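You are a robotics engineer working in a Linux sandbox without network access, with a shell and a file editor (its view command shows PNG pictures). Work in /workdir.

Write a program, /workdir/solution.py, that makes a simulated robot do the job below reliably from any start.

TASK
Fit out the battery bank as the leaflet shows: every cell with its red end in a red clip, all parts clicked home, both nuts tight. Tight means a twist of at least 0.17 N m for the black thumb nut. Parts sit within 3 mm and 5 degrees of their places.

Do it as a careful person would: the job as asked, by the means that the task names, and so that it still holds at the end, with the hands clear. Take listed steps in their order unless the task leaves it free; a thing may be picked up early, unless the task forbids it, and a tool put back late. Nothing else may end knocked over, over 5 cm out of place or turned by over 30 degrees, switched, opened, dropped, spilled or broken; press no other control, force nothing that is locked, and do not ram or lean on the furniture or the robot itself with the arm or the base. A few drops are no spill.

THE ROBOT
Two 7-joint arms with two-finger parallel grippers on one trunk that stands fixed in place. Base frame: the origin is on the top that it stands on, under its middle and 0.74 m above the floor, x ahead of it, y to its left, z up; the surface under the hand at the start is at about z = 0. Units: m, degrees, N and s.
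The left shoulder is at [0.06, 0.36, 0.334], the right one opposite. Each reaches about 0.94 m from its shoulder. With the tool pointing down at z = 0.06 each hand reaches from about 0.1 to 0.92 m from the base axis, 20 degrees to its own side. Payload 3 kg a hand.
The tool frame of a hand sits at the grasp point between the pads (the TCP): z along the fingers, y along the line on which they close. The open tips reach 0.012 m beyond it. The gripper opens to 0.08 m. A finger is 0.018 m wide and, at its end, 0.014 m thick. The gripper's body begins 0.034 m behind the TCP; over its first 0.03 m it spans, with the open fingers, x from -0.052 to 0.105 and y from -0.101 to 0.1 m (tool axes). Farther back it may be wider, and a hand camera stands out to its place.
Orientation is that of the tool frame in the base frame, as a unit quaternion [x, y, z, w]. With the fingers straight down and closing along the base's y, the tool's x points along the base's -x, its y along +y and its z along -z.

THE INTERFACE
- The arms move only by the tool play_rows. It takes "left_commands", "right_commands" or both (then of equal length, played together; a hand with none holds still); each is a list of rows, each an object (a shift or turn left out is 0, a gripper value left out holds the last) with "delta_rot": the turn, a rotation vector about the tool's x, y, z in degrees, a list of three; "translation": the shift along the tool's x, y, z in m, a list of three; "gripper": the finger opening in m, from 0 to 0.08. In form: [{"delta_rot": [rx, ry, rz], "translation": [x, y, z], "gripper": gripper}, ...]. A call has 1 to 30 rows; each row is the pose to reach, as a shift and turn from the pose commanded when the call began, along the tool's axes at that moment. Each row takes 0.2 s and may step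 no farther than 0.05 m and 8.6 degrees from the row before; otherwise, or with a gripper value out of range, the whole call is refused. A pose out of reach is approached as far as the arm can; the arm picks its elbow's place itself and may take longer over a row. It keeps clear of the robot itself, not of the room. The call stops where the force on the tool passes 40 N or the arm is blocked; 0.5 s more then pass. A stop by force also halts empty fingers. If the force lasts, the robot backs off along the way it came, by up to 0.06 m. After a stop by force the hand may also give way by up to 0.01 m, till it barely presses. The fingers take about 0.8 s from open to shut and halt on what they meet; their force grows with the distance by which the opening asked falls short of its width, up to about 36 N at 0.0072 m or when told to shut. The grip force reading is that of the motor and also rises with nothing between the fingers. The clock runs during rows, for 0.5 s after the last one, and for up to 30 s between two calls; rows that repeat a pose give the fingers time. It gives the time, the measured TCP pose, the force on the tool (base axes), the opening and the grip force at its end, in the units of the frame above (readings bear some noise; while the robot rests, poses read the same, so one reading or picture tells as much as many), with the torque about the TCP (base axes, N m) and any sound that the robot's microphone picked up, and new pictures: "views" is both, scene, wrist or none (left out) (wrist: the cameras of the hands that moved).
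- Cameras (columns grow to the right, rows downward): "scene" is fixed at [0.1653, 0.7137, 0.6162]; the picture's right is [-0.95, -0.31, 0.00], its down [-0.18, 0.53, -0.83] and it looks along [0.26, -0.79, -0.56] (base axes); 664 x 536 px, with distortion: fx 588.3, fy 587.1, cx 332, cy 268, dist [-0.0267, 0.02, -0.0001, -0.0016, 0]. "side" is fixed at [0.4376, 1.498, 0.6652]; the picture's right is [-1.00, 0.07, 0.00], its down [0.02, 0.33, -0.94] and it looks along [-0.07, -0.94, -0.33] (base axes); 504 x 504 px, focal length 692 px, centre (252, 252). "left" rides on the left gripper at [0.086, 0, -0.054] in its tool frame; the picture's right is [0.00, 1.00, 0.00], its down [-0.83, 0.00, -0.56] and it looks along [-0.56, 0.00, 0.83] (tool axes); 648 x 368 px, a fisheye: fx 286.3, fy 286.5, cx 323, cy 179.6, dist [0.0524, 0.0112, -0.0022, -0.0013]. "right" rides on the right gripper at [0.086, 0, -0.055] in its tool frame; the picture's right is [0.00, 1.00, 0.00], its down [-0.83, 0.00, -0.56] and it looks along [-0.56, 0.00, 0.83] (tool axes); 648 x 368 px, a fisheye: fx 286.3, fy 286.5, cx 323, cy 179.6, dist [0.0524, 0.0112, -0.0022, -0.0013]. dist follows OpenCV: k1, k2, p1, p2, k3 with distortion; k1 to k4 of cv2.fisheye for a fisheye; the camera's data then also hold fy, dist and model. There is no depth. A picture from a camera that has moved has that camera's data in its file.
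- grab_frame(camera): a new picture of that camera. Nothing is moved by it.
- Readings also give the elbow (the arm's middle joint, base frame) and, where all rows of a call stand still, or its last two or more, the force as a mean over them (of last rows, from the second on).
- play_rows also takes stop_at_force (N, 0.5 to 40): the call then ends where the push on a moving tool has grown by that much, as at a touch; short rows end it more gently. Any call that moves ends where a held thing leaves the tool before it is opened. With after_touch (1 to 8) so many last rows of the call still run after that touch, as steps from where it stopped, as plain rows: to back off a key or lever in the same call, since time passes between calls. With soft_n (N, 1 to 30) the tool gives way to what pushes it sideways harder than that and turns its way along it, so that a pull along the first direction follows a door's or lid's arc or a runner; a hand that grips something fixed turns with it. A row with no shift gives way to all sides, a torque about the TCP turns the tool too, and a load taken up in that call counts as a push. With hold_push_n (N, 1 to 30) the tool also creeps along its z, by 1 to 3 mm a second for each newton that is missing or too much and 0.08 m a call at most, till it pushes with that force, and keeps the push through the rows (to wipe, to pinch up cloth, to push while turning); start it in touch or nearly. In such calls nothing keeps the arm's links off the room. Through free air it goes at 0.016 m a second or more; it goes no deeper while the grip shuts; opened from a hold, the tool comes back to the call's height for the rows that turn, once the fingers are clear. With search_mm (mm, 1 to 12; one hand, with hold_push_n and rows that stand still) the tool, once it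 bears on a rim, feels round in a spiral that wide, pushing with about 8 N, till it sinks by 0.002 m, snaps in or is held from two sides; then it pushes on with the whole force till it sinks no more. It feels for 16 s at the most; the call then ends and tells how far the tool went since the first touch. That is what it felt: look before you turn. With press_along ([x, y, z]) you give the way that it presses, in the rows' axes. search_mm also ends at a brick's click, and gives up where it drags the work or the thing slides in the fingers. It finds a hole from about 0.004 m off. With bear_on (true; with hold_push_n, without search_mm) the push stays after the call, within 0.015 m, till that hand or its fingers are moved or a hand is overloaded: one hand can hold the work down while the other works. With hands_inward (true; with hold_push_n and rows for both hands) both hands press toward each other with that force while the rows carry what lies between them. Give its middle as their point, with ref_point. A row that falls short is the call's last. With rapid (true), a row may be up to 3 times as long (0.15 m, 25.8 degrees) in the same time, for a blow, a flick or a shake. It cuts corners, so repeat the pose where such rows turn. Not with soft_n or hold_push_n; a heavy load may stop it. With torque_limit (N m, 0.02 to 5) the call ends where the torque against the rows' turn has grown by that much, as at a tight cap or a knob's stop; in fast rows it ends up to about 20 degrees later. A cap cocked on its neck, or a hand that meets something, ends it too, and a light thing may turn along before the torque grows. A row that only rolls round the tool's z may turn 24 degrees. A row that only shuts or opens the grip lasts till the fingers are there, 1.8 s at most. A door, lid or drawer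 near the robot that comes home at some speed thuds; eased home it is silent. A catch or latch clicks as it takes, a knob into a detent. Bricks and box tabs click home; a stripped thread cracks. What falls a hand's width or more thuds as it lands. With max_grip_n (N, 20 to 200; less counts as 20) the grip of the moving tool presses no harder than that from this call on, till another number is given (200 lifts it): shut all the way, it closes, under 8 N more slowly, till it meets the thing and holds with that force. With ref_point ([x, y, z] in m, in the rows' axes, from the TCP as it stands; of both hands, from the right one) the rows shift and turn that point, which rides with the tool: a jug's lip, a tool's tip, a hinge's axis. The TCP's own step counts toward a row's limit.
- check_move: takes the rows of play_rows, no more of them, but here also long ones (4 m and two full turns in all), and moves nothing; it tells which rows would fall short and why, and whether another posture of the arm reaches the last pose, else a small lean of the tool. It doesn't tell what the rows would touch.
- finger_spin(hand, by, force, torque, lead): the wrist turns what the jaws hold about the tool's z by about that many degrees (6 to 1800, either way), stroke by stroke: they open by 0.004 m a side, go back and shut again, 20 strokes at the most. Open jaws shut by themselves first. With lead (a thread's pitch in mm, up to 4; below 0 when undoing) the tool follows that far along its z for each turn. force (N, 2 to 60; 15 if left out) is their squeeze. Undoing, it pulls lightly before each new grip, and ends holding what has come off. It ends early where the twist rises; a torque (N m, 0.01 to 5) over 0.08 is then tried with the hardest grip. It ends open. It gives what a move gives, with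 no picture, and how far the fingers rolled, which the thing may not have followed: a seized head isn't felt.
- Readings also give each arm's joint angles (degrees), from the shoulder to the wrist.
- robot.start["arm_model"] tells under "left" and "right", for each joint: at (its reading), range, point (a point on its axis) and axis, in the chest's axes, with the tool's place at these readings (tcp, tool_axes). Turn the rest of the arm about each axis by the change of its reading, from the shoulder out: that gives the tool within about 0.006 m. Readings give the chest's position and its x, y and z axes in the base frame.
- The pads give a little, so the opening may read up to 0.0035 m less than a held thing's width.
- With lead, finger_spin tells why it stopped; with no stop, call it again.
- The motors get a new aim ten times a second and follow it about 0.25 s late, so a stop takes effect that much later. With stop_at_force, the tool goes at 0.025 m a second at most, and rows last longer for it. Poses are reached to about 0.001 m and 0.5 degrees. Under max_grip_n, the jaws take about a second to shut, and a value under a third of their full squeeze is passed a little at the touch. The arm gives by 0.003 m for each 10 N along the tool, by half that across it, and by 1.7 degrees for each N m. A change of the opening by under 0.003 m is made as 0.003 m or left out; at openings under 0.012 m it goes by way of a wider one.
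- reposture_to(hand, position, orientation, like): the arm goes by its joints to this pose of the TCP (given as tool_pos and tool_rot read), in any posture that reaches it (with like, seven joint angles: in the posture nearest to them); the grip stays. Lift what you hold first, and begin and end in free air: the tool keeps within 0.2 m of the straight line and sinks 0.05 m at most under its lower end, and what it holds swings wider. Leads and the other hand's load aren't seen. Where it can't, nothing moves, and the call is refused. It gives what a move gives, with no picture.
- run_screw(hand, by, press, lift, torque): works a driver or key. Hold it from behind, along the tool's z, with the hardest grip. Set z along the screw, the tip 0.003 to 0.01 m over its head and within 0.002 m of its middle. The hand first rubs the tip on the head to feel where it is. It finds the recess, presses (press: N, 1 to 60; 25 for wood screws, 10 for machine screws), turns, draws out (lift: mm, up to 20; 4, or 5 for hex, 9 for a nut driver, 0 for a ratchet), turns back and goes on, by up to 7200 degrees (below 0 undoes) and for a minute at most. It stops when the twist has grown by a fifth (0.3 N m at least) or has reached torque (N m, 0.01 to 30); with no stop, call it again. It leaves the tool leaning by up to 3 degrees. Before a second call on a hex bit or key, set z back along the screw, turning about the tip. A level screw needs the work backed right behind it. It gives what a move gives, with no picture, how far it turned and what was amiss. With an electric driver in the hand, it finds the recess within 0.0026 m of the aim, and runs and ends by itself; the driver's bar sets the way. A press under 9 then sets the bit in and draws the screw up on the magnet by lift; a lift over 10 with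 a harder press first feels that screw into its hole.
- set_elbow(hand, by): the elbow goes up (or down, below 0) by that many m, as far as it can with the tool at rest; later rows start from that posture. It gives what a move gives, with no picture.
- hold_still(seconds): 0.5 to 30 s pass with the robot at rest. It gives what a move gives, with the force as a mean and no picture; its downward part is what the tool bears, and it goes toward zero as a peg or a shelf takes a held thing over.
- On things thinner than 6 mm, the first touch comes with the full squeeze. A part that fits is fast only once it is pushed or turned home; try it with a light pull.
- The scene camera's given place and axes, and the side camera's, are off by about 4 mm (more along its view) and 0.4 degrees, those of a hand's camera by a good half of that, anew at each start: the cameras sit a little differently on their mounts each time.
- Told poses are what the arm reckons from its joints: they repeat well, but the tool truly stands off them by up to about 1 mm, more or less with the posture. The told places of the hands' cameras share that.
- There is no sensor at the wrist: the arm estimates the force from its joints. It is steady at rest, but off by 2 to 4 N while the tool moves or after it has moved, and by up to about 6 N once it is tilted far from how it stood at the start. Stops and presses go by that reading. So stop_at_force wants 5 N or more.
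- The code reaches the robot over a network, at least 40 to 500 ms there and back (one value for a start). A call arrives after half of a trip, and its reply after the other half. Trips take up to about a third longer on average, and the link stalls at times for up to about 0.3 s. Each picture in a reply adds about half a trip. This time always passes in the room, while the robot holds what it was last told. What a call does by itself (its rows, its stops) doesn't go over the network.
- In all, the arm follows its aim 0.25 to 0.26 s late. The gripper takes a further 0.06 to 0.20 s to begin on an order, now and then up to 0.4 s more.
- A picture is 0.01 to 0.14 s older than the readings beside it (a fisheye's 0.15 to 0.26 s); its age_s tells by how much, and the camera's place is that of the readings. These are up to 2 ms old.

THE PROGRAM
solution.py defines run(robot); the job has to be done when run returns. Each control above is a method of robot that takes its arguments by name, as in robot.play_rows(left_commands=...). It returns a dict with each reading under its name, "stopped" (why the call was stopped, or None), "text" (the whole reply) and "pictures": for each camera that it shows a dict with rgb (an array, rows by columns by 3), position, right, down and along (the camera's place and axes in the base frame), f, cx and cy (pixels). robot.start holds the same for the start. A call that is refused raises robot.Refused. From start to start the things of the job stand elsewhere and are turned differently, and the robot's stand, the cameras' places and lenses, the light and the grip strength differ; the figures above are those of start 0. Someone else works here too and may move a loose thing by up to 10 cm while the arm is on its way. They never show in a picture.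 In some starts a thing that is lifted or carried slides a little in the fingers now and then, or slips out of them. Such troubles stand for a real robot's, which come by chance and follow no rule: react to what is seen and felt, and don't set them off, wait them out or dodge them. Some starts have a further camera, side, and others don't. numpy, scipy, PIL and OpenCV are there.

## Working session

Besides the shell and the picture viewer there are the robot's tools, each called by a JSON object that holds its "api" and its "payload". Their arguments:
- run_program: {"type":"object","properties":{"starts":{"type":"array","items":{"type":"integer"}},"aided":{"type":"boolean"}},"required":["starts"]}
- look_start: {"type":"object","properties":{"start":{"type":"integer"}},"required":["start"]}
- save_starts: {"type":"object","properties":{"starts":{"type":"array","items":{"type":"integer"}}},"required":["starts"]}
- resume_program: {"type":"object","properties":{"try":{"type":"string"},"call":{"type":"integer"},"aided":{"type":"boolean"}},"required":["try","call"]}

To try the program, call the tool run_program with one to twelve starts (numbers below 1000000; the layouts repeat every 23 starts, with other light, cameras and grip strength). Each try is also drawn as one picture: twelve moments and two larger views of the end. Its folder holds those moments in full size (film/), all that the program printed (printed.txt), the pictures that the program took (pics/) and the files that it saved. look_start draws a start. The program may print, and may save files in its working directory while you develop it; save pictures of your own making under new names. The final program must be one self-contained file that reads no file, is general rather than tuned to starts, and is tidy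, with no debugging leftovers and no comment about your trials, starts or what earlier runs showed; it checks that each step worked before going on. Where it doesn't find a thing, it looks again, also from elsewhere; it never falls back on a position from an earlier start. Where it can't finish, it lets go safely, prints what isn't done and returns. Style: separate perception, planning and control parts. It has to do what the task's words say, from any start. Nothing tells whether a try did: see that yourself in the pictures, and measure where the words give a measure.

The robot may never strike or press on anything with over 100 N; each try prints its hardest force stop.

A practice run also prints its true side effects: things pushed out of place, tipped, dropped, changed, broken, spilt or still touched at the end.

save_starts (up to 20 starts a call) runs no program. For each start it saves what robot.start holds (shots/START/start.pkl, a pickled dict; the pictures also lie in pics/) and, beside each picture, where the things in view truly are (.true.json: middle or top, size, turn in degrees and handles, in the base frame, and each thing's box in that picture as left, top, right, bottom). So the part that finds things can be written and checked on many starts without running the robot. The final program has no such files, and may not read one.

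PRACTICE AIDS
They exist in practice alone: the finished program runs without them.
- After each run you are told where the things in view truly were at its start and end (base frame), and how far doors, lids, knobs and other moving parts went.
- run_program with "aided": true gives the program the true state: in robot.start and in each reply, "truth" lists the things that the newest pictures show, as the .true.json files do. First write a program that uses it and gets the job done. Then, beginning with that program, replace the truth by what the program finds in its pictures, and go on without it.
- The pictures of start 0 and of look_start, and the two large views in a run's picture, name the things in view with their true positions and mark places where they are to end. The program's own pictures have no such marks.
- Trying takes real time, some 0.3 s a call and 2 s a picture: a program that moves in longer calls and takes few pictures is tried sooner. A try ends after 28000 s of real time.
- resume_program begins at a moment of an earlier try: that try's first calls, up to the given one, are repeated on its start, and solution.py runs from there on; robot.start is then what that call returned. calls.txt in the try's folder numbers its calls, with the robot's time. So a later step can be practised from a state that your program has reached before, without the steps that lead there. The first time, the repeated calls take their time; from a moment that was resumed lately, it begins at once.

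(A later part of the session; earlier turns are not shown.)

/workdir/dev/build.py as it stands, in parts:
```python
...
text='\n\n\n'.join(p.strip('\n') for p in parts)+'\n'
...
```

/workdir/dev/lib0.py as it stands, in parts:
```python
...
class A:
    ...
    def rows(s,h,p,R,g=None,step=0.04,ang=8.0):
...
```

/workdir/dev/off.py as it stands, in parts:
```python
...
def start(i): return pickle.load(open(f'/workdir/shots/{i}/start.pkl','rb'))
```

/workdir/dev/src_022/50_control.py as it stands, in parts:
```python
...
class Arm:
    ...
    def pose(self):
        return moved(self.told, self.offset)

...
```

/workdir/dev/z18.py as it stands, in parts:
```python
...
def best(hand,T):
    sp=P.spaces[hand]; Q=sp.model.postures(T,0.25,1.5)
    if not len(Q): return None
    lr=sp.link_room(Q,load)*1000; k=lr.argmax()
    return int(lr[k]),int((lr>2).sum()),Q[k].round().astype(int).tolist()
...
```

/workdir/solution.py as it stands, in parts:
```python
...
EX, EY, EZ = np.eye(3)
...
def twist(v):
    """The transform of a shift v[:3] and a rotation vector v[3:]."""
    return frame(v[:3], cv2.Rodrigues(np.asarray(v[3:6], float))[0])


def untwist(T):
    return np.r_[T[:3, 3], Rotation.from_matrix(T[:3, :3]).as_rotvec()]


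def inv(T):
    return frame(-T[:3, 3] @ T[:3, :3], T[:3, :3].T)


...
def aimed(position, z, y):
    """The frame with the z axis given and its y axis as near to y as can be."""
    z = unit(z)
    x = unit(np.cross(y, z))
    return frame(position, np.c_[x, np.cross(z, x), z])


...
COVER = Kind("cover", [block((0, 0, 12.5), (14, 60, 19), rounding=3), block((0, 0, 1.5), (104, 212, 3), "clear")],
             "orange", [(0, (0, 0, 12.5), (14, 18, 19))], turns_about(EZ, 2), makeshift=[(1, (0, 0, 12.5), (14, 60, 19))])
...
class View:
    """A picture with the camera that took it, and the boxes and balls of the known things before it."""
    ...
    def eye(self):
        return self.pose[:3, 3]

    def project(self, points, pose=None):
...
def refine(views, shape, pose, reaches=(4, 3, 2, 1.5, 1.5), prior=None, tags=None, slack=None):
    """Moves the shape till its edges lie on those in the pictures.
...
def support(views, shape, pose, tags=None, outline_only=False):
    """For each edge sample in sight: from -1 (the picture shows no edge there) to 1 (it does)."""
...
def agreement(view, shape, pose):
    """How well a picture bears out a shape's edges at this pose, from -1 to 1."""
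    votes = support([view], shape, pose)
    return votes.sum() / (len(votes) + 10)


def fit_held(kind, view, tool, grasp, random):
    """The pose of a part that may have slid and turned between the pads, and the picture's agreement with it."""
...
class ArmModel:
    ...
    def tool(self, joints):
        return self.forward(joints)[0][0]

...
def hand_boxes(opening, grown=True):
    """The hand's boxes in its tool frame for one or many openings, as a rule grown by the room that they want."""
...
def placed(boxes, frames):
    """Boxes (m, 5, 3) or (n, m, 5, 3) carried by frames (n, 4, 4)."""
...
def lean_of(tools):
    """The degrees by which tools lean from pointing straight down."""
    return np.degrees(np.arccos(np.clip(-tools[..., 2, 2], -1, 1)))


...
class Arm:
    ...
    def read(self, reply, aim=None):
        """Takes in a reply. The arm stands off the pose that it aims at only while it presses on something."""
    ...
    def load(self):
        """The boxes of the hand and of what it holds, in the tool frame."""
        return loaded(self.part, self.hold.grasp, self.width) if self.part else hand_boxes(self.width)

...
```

```bash
cd /workdir; export OMP_NUM_THREADS=1 OPENBLAS_NUM_THREADS=1; sed -n 846,853p solution.py; cat > dev/c362.py <<'EOF'
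import sys,json,pickle; sys.path.insert(0,'/workdir')
from solution import *
from PIL import Image, ImageDraw
np.set_printoptions(precision=1,suppress=True,linewidth=200)
d='runs/036_start362/pics/'
def V(n):
    j=json.load(open(d+n+'_right.json')); j['rgb']=np.array(Image.open(d+n+'_right.png').convert('RGB')); return View(j,'right')
M=np.eye(4); u,_,v=np.linalg.svd(np.c_[[0,1,0],[-0.8273,0,-0.5618],[-0.5618,0,0.8273]]); M[:3,:3]=u@v; M[:3,3]=[0.086,0,-0.055]
rnd=np.random.default_rng(0); ims=[]
for n in ['287','290','293','298','301','304','326','328']:
    v=V(n); tool=v.pose@inv(M); v.tool=tool
    v.hands=list(placed(hand_boxes(0.019,False),tool[None])[0]); v.boxes=np.array(v.hands); v.tones=np.zeros(len(v.boxes),int)
    grasp=aimed(np.array([0,0,0.021]),-EZ,EX)
    res=[]
    for k in range(40):
        p=tool@twist(rnd.normal(size=6)*[0.004,0.0005,0.004,0,0.06,0])@inv(grasp)
        pr=lambda o: untwist(inv(tool)@o@grasp)/np.array([0.01,0.002,0.01,0.01,0.2,0.01])
        p,(seen,)=refine([v],COVER.shape,p,(5,4,3,2,1.5,1.5),pr,slack=0.0002)
        res.append((support([v],COVER.shape,seen).sum(),agreement(v,COVER.shape,seen),untwist(inv(tool)@p@grasp)*[1000,1000,1000,57.3,57.3,57.3],p))
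    res.sort(key=lambda r:-r[0])
    print(n,'tool',tool[:3,3]*1000,'lean %.1f'%lean_of(tool))
    for r in res[:2]: print('    %.0f q %.2f'%r[:2],r[2],'at',r[3][:3,3]*1000)
    p,q=fit_held(COVER,v,tool,grasp,rnd); print('    fit_held q %.2f'%q,untwist(inv(tool)@p@grasp)*[1000,1000,1000,57.3,57.3,57.3])
EOF
python dev/c362.py; python - <<'EOF'
from PIL import Image, ImageDraw
d='/workdir/runs/036_start362/pics/'
W=Image.new('RGB',(480*3,900))
for k,n in enumerate(['287','304','326']):
    W.paste(Image.open(d+n+'_right.png').convert('RGB').crop((262,143,382,368)).resize((480,900),Image.BICUBIC),(480*k,0))
W.save('/workdir/view/c362b.png')
EOF
```

```text
CUBE_TURNS = np.array([frame(rotation=R) for R in Rotation.create_group("O").as_matrix()])
# How far the colours that the shade takes away can be trusted on upright faces.
SIDES = {"white": 0.25, "black": 0.6, "metal": 0.3}
# How far a part may lie from where it was grasped, in the tool's axes (m and radians).
HELD_SPREAD = np.array([0.0016, 0.0012, 0.0016, 0.006, 0.06, 0.006])
# The cover's handle shows little of its height and tilt, and the studs level the cover anyway.
COVER_SPREAD = HELD_SPREAD * [1, 1, 0.3, 1, 0.05, 1]
# How far off its reckoned place a camera may be (m).
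287 tool [ 343.5 -447.   109.8] lean 0.1
    76 q 0.66 [  5.5  -0.4  10.4   0.1 -14.    0.1] at [ 343.  -446.6   79. ]
    76 q 0.66 [  5.5  -0.4  10.4   0.1 -14.    0.1] at [ 343.  -446.6   79. ]
    fit_held q 0.23 [-1.7 -0.6  0.8 -0.  -0.   0.2]
290 tool [ 343.3 -447.1  109.2] lean 0.4
    75 q 0.65 [  5.5  -0.4  10.7   0.1 -15.3   0.1] at [ 342.8 -447.    78.2]
    73 q 0.64 [ 3.8 -0.3 12.4  0.  -7.9 -0.3] at [ 342.9 -446.    76. ]
    fit_held q 0.21 [-1.5 -0.6  0.2  0.  -0.   0.2]
293 tool [ 343.6 -447.4  109.7] lean 0.4
    79 q 0.69 [ 3.7 -0.4 12.2  0.2 -7.8 -0.1] at [ 343.  -446.3   76.7]
    79 q 0.69 [ 3.7 -0.4 12.2  0.2 -7.8 -0.1] at [ 343.  -446.3   76.7]
    fit_held q 0.21 [-1.4 -0.6  0.2  0.  -0.   0.2]
298 tool [ 343.4 -447.8  109.9] lean 0.3
    73 q 0.64 [ 4.  -0.3 11.9  0.2 -8.5 -0.3] at [ 342.9 -446.8   77.2]
    73 q 0.63 [ 2.5 -0.6 14.2  0.4 -1.   0.5] at [ 342.6 -445.5   74.7]
    fit_held q 0.13 [-1.4 -0.6  0.2 -0.  -0.   0.1]
301 tool [ 343.6 -447.4  109.6] lean 0.2
    73 q 0.63 [  0.4  -0.5   8.9  -0.2 -15.    0.3] at [ 343.1 -452.4   80.4]
    69 q 0.60 [  7.2  -0.5   8.4   0.2 -20.9   0.1] at [ 342.9 -447.6   81.5]
    fit_held q 0.14 [-1.4 -0.7  0.2 -0.  -0.  -0. ]
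304 tool [ 344.5 -448.1  109.4] lean 0.8
    79 q 0.69 [  4.2  -0.4  10.3   0.1 -12.   -0.2] at [ 343.7 -448.2   78.6]
    73 q 0.63 [  6.7  -0.5   8.8   0.1 -20.2   0.1] at [ 343.5 -448.7   81. ]
    fit_held q 0.16 [ 2.3 -0.7  0.6 -0.1  0.  -0. ]
326 tool [ 343.9 -446.4  109. ] lean 0.1
    77 q 0.67 [-0.1 -0.5  5.   0.1 -9.   0.1] at [ 344.4 -443.1   83.2]
    77 q 0.67 [-0.1 -0.5  5.   0.2 -9.   0.2] at [ 344.4 -443.1   83.3]
    fit_held q 0.29 [-0.6 -0.4  0.6  0.   0.   0. ]
328 tool [ 343.4 -444.4  109.8] lean 0.1
    84 q 0.73 [-0.1 -0.7  5.1  0.3 -7.9  0.8] at [ 344.2 -441.4   83.9]
    83 q 0.72 [ 0.1 -0.8  5.   0.3 -7.9  0.9] at [ 344.3 -441.6   84. ]
    fit_held q 0.27 [-0.6 -0.4  1.1  0.1  0.1 -0.1]
```

View /workdir/view/c362b.png

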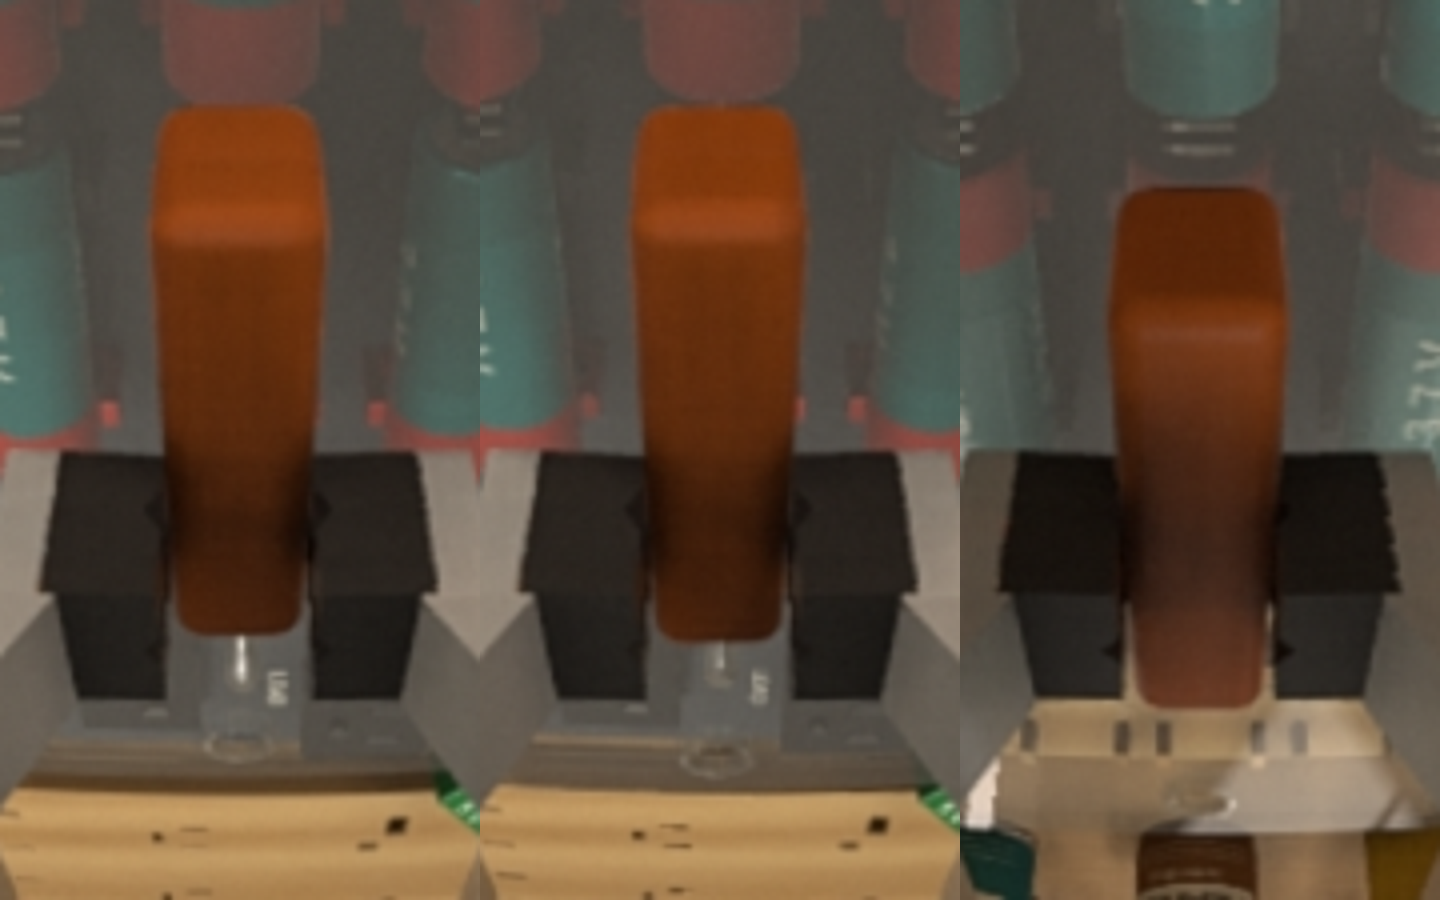

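```bash
cd /workdir; cmp solution.py dev/final_035.py && echo same
```

```text
same
```

{"api": "run_program", "payload": {"starts": [390,393,425,451]}}

```text
start 390: the program ran to its end; ended at 1990 s after 857 calls; force stops 0; side effects: none; picture: runs/037_start390/film.png
truly, at the start (base frame, m): cell cover middle [0.497, -0.072, 0.011], turned -88.0 degrees; yellow fuse middle [0.145, -0.129, 0.005], turned 112.0 degrees; green fuse middle [0.054, -0.24, 0.005], turned -116.0 degrees; orange fuse middle [0.3, -0.503, 0.005], turned 83.0 degrees; blue fuse middle [0.242, -0.486, 0.005], turned -143.0 degrees; black relay middle [0.174, -0.458, 0.014], turned -139.0 degrees; purple relay middle [0.595, -0.407, 0.014], turned 54.0 degrees; volt meter middle [0.461, -0.241, 0.014], turned -130.0 degrees; charging module middle [0.331, -0.447, 0.018], turned 99.0 degrees; isolator link middle [0.456, -0.459, 0.008], turned -35.0 degrees; battery cell middle [0.119, 0.063, 0.011], turned 36.0 degrees; battery cell middle [0.3, 0.145, 0.018], turned 90.0 degrees; battery cell middle [0.34, 0.145, 0.018], turned -90.0 degrees; battery cell middle [0.378, 0.145, 0.018], turned -90.0 degrees; battery cell middle [0.416, 0.145, 0.018], turned 90.0 degrees; battery cell middle [0.511, 0.093, 0.011], turned -144.0 degrees
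truly, at the end (base frame, m): cell cover middle [0.343, -0.048, 0.059], turned -90.0 degrees; yellow fuse middle [0.257, 0.032, 0.032], turned -90.0 degrees; green fuse middle [0.257, 0.002, 0.032], turned -90.0 degrees; orange fuse middle [0.257, -0.028, 0.032], turned -90.0 degrees; blue fuse middle [0.257, -0.058, 0.032], turned 90.0 degrees; black relay middle [0.375, -0.186, 0.034], turned -90.0 degrees; purple relay middle [0.375, -0.235, 0.034], turned -90.0 degrees; volt meter middle [0.317, -0.21, 0.03], turned -90.0 degrees; charging module middle [0.257, -0.21, 0.031], turned -90.0 degrees; isolator link middle [0.257, -0.112, 0.036], turned 90.0 degrees; battery cell middle [0.379, -0.008, 0.029], turned -90.0 degrees; battery cell middle [0.379, -0.088, 0.029], turned -90.0 degrees; battery cell middle [0.307, -0.088, 0.029], turned -90.0 degrees; battery cell middle [0.343, -0.088, 0.029], turned -90.0 degrees; battery cell middle [0.307, -0.008, 0.029], turned -90.0 degrees; battery cell middle [0.343, -0.008, 0.029], turned -90.0 degrees
Trying again: the cell has slipped out of the right hand.
Trying again: the left arm was stopped on its way.
All parts are in their places and both nuts are tight.

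start 393: the program ran to its end; ended at 1923 s after 808 calls; force stops 1, the hardest at 40 N; side effects: none; picture: runs/037_start393/film.png
truly, at the start (base frame, m): cell cover middle [0.452, -0.281, 0.011], turned -88.0 degrees; yellow fuse middle [0.307, -0.533, 0.005], turned 174.0 degrees; green fuse middle [0.371, -0.531, 0.005], turned -22.0 degrees; blue fuse middle [0.263, -0.737, 0.005], turned -121.0 degrees; black relay middle [0.438, -0.472, 0.014], turned -110.0 degrees; purple relay middle [0.075, -0.638, 0.014], turned -172.0 degrees; volt meter middle [0.567, -0.645, 0.014], turned -164.0 degrees; charging module middle [0.496, -0.478, 0.015], turned -143.0 degrees; isolator link middle [0.187, -0.753, 0.008], turned -168.0 degrees; battery cell middle [0.157, -0.104, 0.015], turned 22.0 degrees; battery cell middle [0.25, -0.105, 0.018], turned 90.0 degrees; battery cell middle [0.29, -0.105, 0.018], turned -90.0 degrees; battery cell middle [0.328, -0.105, 0.018], turned -90.0 degrees; battery cell middle [0.366, -0.105, 0.018], turned 90.0 degrees; battery cell middle [0.473, -0.139, 0.011], turned -121.0 degrees; black thumb nut middle [0.489, -0.54, 0.008], turned -55.0 degrees
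truly, at the end (base frame, m): cell cover middle [0.294, -0.297, 0.059], turned -90.0 degrees; yellow fuse middle [0.207, -0.218, 0.032], turned 90.0 degrees; green fuse middle [0.207, -0.248, 0.032], turned -90.0 degrees; orange fuse middle [0.207, -0.278, 0.032], turned 90.0 degrees; blue fuse middle [0.207, -0.308, 0.032], turned 90.0 degrees; black relay middle [0.325, -0.436, 0.034], turned -90.0 degrees; purple relay middle [0.325, -0.485, 0.035], turned -90.0 degrees; volt meter middle [0.267, -0.46, 0.03], turned -90.0 degrees; charging module middle [0.207, -0.46, 0.031], turned -90.0 degrees; isolator link middle [0.207, -0.362, 0.036], turned -90.0 degrees; battery cell middle [0.293, -0.258, 0.029], turned -90.0 degrees; battery cell middle [0.329, -0.338, 0.029], turned -89.0 degrees; battery cell middle [0.257, -0.338, 0.029], turned -90.0 degrees; battery cell middle [0.293, -0.338, 0.029], turned -90.0 degrees; battery cell middle [0.257, -0.258, 0.029], turned -90.0 degrees; battery cell middle [0.329, -0.258, 0.028], turned -90.0 degrees
All parts are in their places and both nuts are tight.

start 425: the program ran to its end; ended at 1960 s after 799 calls; force stops 0; side effects: none; picture: runs/037_start425/film.png
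truly, at the start (base frame, m): cell cover middle [0.514, 0.012, 0.011], turned -88.0 degrees; yellow fuse middle [0.234, -0.184, 0.012], turned -91.0 degrees; green fuse middle [0.291, -0.398, 0.005], turned -88.0 degrees; orange fuse middle [0.115, -0.211, 0.005], turned -63.0 degrees; blue fuse middle [0.412, -0.184, 0.005], turned -55.0 degrees; black relay middle [0.5, -0.362, 0.014], turned -175.0 degrees; purple relay middle [0.309, -0.183, 0.018], turned 88.0 degrees; volt meter middle [0.368, -0.358, 0.013], turned -5.0 degrees; charging module middle [0.374, -0.43, 0.015], turned -150.0 degrees; isolator link middle [0.605, -0.279, 0.008], turned 20.0 degrees; battery cell middle [0.213, 0.271, 0.011], turned -113.0 degrees; battery cell middle [0.3, 0.245, 0.018], turned 90.0 degrees; battery cell middle [0.34, 0.245, 0.018], turned -90.0 degrees; battery cell middle [0.378, 0.245, 0.018], turned -90.0 degrees; battery cell middle [0.416, 0.245, 0.018], turned 90.0 degrees; battery cell middle [0.459, 0.155, 0.011], turned -176.0 degrees
truly, at the end (base frame, m): cell cover middle [0.343, 0.053, 0.059], turned -90.0 degrees; yellow fuse middle [0.257, 0.132, 0.032], turned 90.0 degrees; green fuse middle [0.257, 0.102, 0.032], turned -90.0 degrees; orange fuse middle [0.257, 0.072, 0.032], turned -90.0 degrees; blue fuse middle [0.257, 0.042, 0.032], turned 90.0 degrees; black relay middle [0.375, -0.086, 0.034], turned -90.0 degrees; purple relay middle [0.375, -0.135, 0.034], turned -90.0 degrees; volt meter middle [0.317, -0.11, 0.03], turned -90.0 degrees; charging module middle [0.257, -0.11, 0.031], turned -90.0 degrees; isolator link middle [0.257, -0.012, 0.036], turned 90.0 degrees; battery cell middle [0.379, 0.092, 0.028], turned -90.0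 degrees; battery cell middle [0.307, 0.092, 0.029], turned -90.0 degrees; battery cell middle [0.343, 0.012, 0.029], turned -90.0 degrees; battery cell middle [0.379, 0.012, 0.029], turned -89.0 degrees; battery cell middle [0.343, 0.092, 0.029], turned -90.0 degrees; battery cell middle [0.307, 0.012, 0.029], turned -90.0 degrees
Trying again: the cell has slipped out of the right hand.
All parts are in their places and both nuts are tight.

start 451: the program ran to its end; ended at 1733 s after 778 calls; force stops 0; side effects: none; picture: runs/037_start451/film.png
truly, at the start (base frame, m): cell cover middle [0.496, -0.448, 0.011], turned -94.0 degrees; yellow fuse middle [0.176, -0.722, 0.005], turned -34.0 degrees; green fuse middle [0.184, -0.796, 0.005], turned 55.0 degrees; orange fuse middle [0.452, -0.677, 0.005], turned 171.0 degrees; blue fuse middle [0.517, -0.683, 0.005], turned -55.0 degrees; black relay middle [0.507, -0.751, 0.014], turned -12.0 degrees; purple relay middle [0.314, -0.905, 0.014], turned -103.0 degrees; volt meter middle [0.056, -0.79, 0.014], turned 82.0 degrees; charging module middle [0.138, -0.644, 0.015], turned -139.0 degrees; isolator link middle [0.533, -0.821, 0.008], turned 40.0 degrees; battery cell middle [0.262, -0.255, 0.018], turned -90.0 degrees; battery cell middle [0.3, -0.255, 0.018], turned 90.0 degrees; battery cell middle [0.34, -0.255, 0.018], turned -90.0 degrees; battery cell middle [0.378, -0.255, 0.018], turned -90.0 degrees; battery cell middle [0.416, -0.255, 0.018], turned 90.0 degrees; battery cell middle [0.535, -0.247, 0.011], turned -115.0 degrees
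truly, at the end (base frame, m): cell cover middle [0.343, -0.447, 0.059], turned 90.0 degrees; yellow fuse middle [0.258, -0.368, 0.032], turned 90.0 degrees; green fuse middle [0.257, -0.398, 0.032], turned 90.0 degrees; orange fuse middle [0.257, -0.428, 0.032], turned 90.0 degrees; blue fuse middle [0.258, -0.458, 0.032], turned -90.0 degrees; black relay middle [0.375, -0.586, 0.034], turned -91.0 degrees; purple relay middle [0.375, -0.635, 0.034], turned -90.0 degrees; volt meter middle [0.317, -0.61, 0.03], turned -90.0 degrees; charging module middle [0.257, -0.61, 0.031], turned -90.0 degrees; isolator link middle [0.257, -0.512, 0.036], turned -90.0 degrees; battery cell middle [0.343, -0.408, 0.029], turned -90.0 degrees; battery cell middle [0.379, -0.488, 0.029], turned -90.0 degrees; battery cell middle [0.307, -0.488, 0.029], turned -90.0 degrees; battery cell middle [0.343, -0.488, 0.029], turned -90.0 degrees; battery cell middle [0.307, -0.408, 0.029], turned -90.0 degrees; battery cell middle [0.379, -0.408, 0.029], turned -90.0 degrees
Trying again: the right arm was stopped on its way.
All parts are in their places and both nuts are tight.
```

```bash
cd /workdir; python - <<'EOF'
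from PIL import Image, ImageDraw
import glob,os,json,numpy as np,sys
sys.path.insert(0,'/workdir')
from solution import View
boards={52:(.343,.052),217:(.293,-.398),233:(.343,-.348),265:(.343,-.048),285:(.343,-.448),312:(.343,-.048),337:(.343,.052),362:(.343,-.448),390:(.343,-.048),393:(.293,-.298),425:(.343,.052),451:(.343,-.448)}
W=Image.new('RGB',(220*6,220*4)); k=0
for d in sorted(glob.glob('runs/03[567]_*')):
    s=int(d.split('start')[1]); rows=[l.split() for l in open(d+'/calls.txt')]
    pics=sorted((f for f in os.listdir(d+'/pics') if f.endswith('png') and not f.startswith('000')),key=lambda f:int(f.split('_')[0]))
    last=max(i for i,r in enumerate(rows) if r[3]=='finger_spin'); n0=sum(r[3]=='grab_frame' for r in rows[:last])
    for side in (1,-1):
        p=np.array([boards[s][0],boards[s][1]+0.094*side,0.06]); best=None
        for i,f in enumerate(pics[n0:]):
            j=json.load(open(d+'/pics/'+f[:-3]+'json')); j['rgb']=np.zeros((368,648,3)); v=View(j)
            dist=np.linalg.norm(v.eye-p); uv=np.ravel(v.project(p[None]))[:2]; steep=(v.eye-p)[2]/dist
            if (p-v.eye)@v.pose[:3,2]>0 and 40<uv[0]<608 and 35<uv[1]<(235 if 200<uv[0]<450 else 300):
                c=dist+0.15*max(steep-0.7,0)-0.0004*i
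                if best is None or c<best[0]: best=(c,f,uv,dist)
        _,f,uv,dist=best; r=286*0.03/dist
        im=Image.open(d+'/pics/'+f).convert('RGB').crop((uv[0]-r,uv[1]-r,uv[0]+r,uv[1]+r)).resize((220,220),Image.BICUBIC)
        im=im.point(lambda x:int(255*(x/255)**0.7)); ImageDraw.Draw(im).text((3,3),'%d %+d %s'%(s,side,f[:-4]),fill=(255,255,0)); W.paste(im,(220*(k%6),220*(k//6))); k+=1
    print(s,sum(r[3]=='finger_spin' for r in rows),'spins;',open(d+'/printed.txt').read().splitlines()[-1], '| same file:',open(d+'/solution.py').read()==open('solution.py').read())
W.save('view/nuts12.png')
EOF
```

```text
217 32 spins; All parts are in their places and both nuts are tight. | same file: True
233 36 spins; All parts are in their places and both nuts are tight. | same file: True
265 32 spins; All parts are in their places and both nuts are tight. | same file: True
52 33 spins; All parts are in their places and both nuts are tight. | same file: True
285 32 spins; All parts are in their places and both nuts are tight. | same file: True
312 44 spins; All parts are in their places and both nuts are tight. | same file: True
337 34 spins; All parts are in their places and both nuts are tight. | same file: True
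362 32 spins; All parts are in their places and both nuts are tight. | same file: True
390 34 spins; All parts are in their places and both nuts are tight. | same file: True
393 32 spins; All parts are in their places and both nuts are tight. | same file: True
425 34 spins; All parts are in their places and both nuts are tight. | same file: True
451 33 spins; All parts are in their places and both nuts are tight. | same file: True
```

View /workdir/view/nuts12.png

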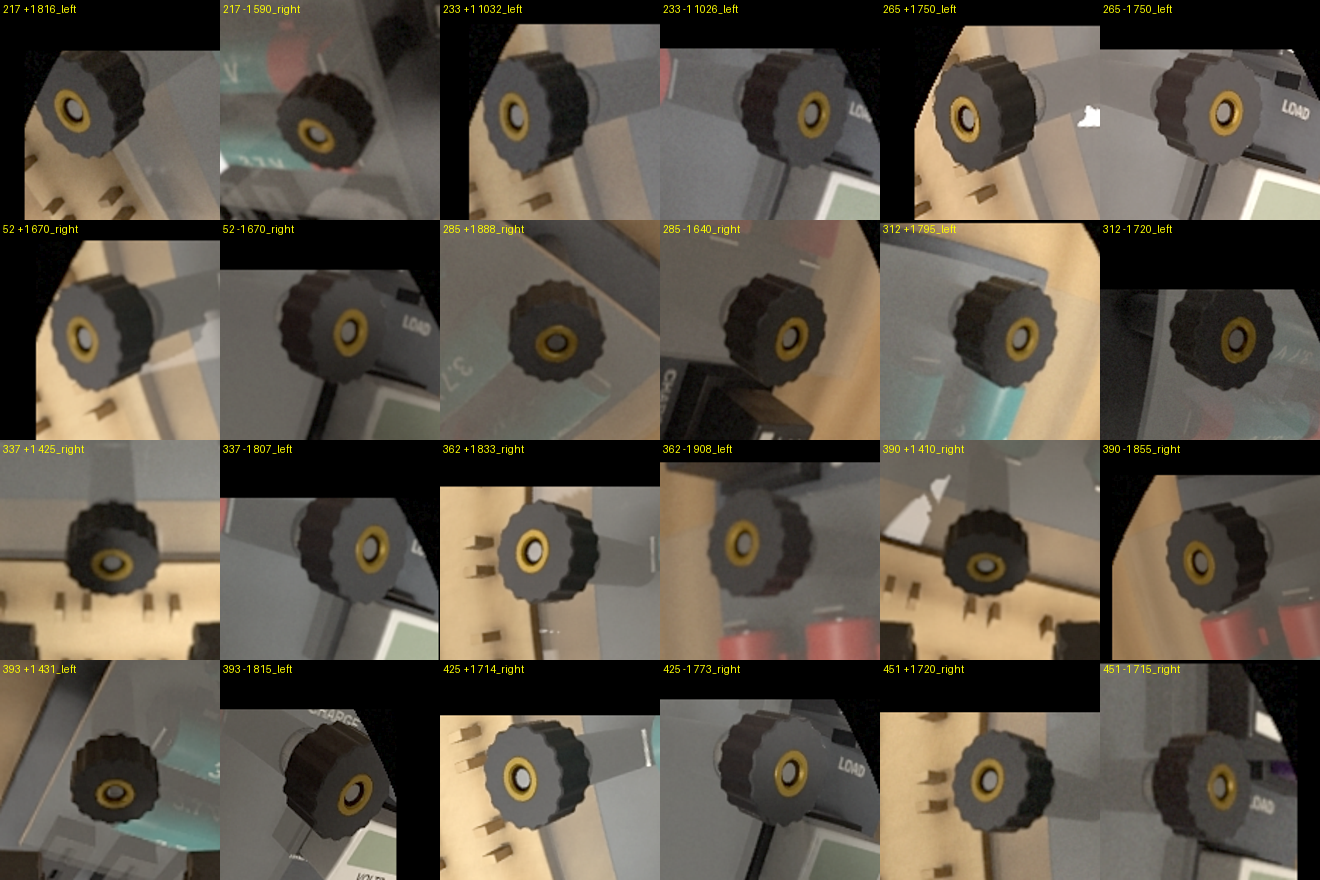

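```bash
cd /workdir; python - <<'EOF'
import os,json
from PIL import Image, ImageDraw
tiles=[]
for d,hands in (('035_start233',None),('037_start390',None),('037_start451',None)):
    d='runs/'+d; rows=[l.split() for l in open(d+'/calls.txt')]
    pics=sorted((f for f in os.listdir(d+'/pics') if f.endswith('png') and not f.startswith('000')),key=lambda f:int(f.split('_')[0]))
    seq=[];k=0;t0=0
    for n,t,_,name,*r in rows:
        c={'reposture_to':'h','play_rows':'p','grab_frame':'G','finger_spin':'S','check_move':'c'}[name]
        seq.append((c,float(t)-t0,pics[k] if c=='G' else None)); k+=c=='G'; t0=float(t)
    s=''.join(x[0] for x in seq)
    import re
    for m in re.finditer(r'hp(?=h*G(h+G){1,}[hp]+Gppp)',s):
        i=m.start()
        if seq[i+1][1]<1.6 and 'Gppp' in s[max(i-14,0):i] and not re.search(r'Gh*$',s[:i]):
            before=[x[2] for x in seq[:i] if x[2]][-1]; after=[x[2] for x in seq[i:] if x[2]][:3]
            print(d,i+1,s[i-12:i+22],before,after); tiles.append([d+'/pics/'+f for f in [before]+after[:2]])
W=Image.new('RGB',(432*3,245*len(tiles)))
for r,row in enumerate(tiles):
    for c,f in enumerate(row):
        im=Image.open(f).convert('RGB').resize((432,245)); ImageDraw.Draw(im).text((3,3),f[5:].replace('/pics/',' '),fill=(255,255,0)); W.paste(im,(432*c,245*r))
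W.save('view/stops.png')
EOF
cmp solution.py dev/final_035.py && echo "solution.py = tested build"; python -m py_compile solution.py && echo compiles; grep -n "^import\|^from" solution.py | tr '\n' ';'; echo; grep -nE "open\(|pickle|truth|np\.load|imread|TODO|debug" solution.py | head; head -22 solution.py
```

```text
runs/035_start233 163 hGpppphhhhhhhphGhGhGphGppphhhhhGph 185_right.png ['202_right.png', '204_right.png', '206_right.png']
runs/035_start233 608 phhGhGpppphhhphGhhhhGhGhhGhhGhphhG 669_left.png ['680_left.png', '685_right.png', '687_right.png']
runs/037_start390 481 phhGpppphhhhhphGhGhGhGhGhhphGppphh 530_left.png ['542_left.png', '544_left.png', '546_left.png']
runs/037_start451 591 GhGhGphhGppphphGhGhGhGhhGphhGppphh 653_right.png ['660_right.png', '662_right.png', '664_right.png']
solution.py = tested build
compiles
8:import collections;9:import contextlib;10:import copy;11:import functools;12:import itertools;14:import cv2;15:import numpy as np;16:from scipy.ndimage import gaussian_filter1d;17:from scipy.optimize import least_squares;18:from scipy.spatial import ConvexHull, KDTree;19:from scipy.spatial.transform import Rotation;
"""Fits out the battery bank as the leaflet shows, with two arms and their hand cameras.

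Perception fits models of the board and the parts to the hand cameras' pictures. Planning chooses grasps, passes from
hand to hand, strokes that draw a part out of a corner, and ways clear of the room. Control carries them out, and
checks each step by feel, by ear and by eye.
"""

import collections
import contextlib
import copy
import functools
import itertools

import cv2
import numpy as np
from scipy.ndimage import gaussian_filter1d
from scipy.optimize import least_squares
from scipy.spatial import ConvexHull, KDTree
from scipy.spatial.transform import Rotation


# ======================================================================================
```

View /workdir/view/stops.png

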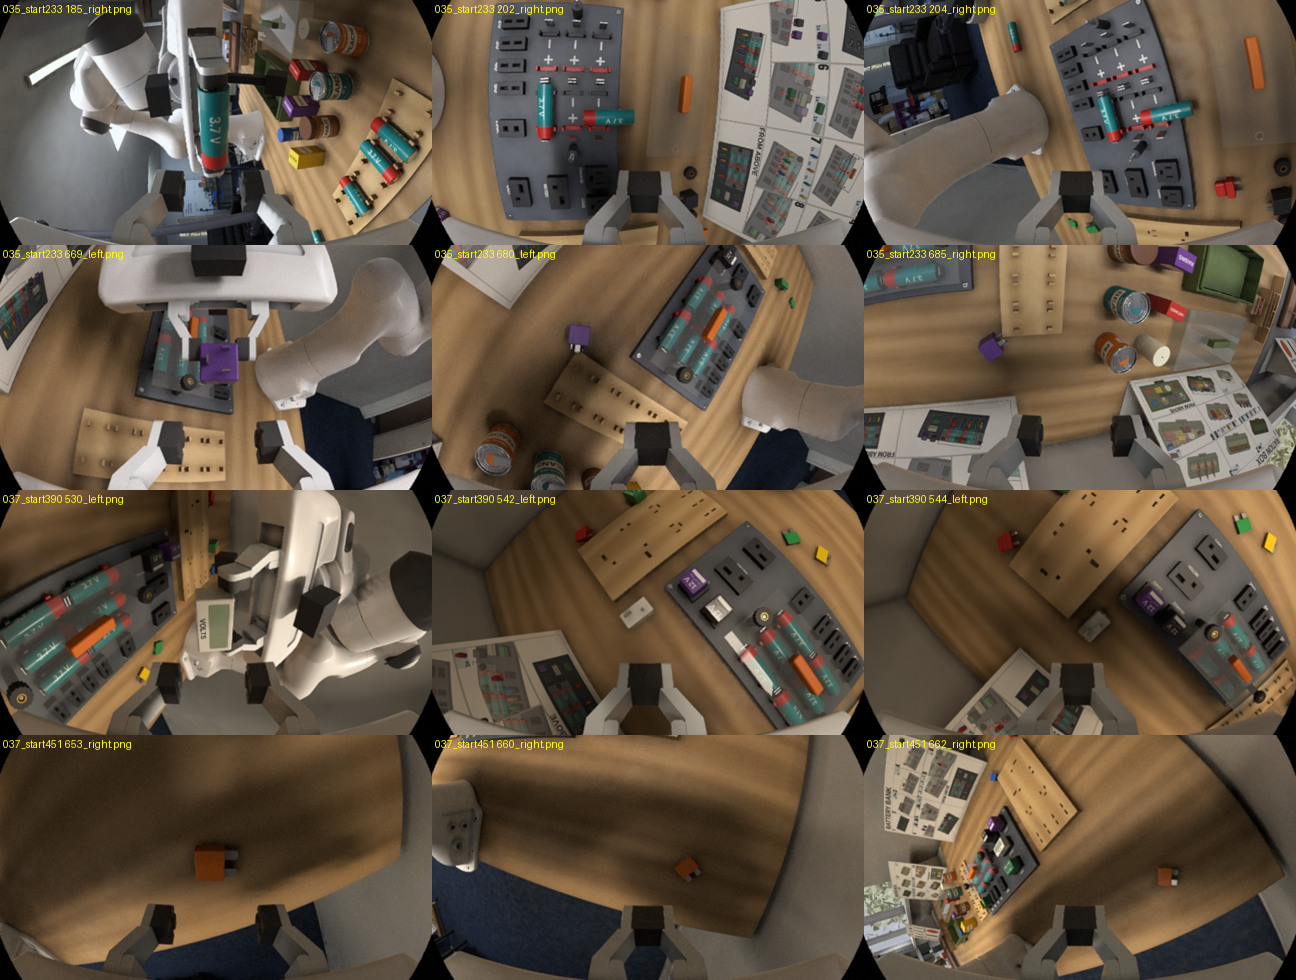

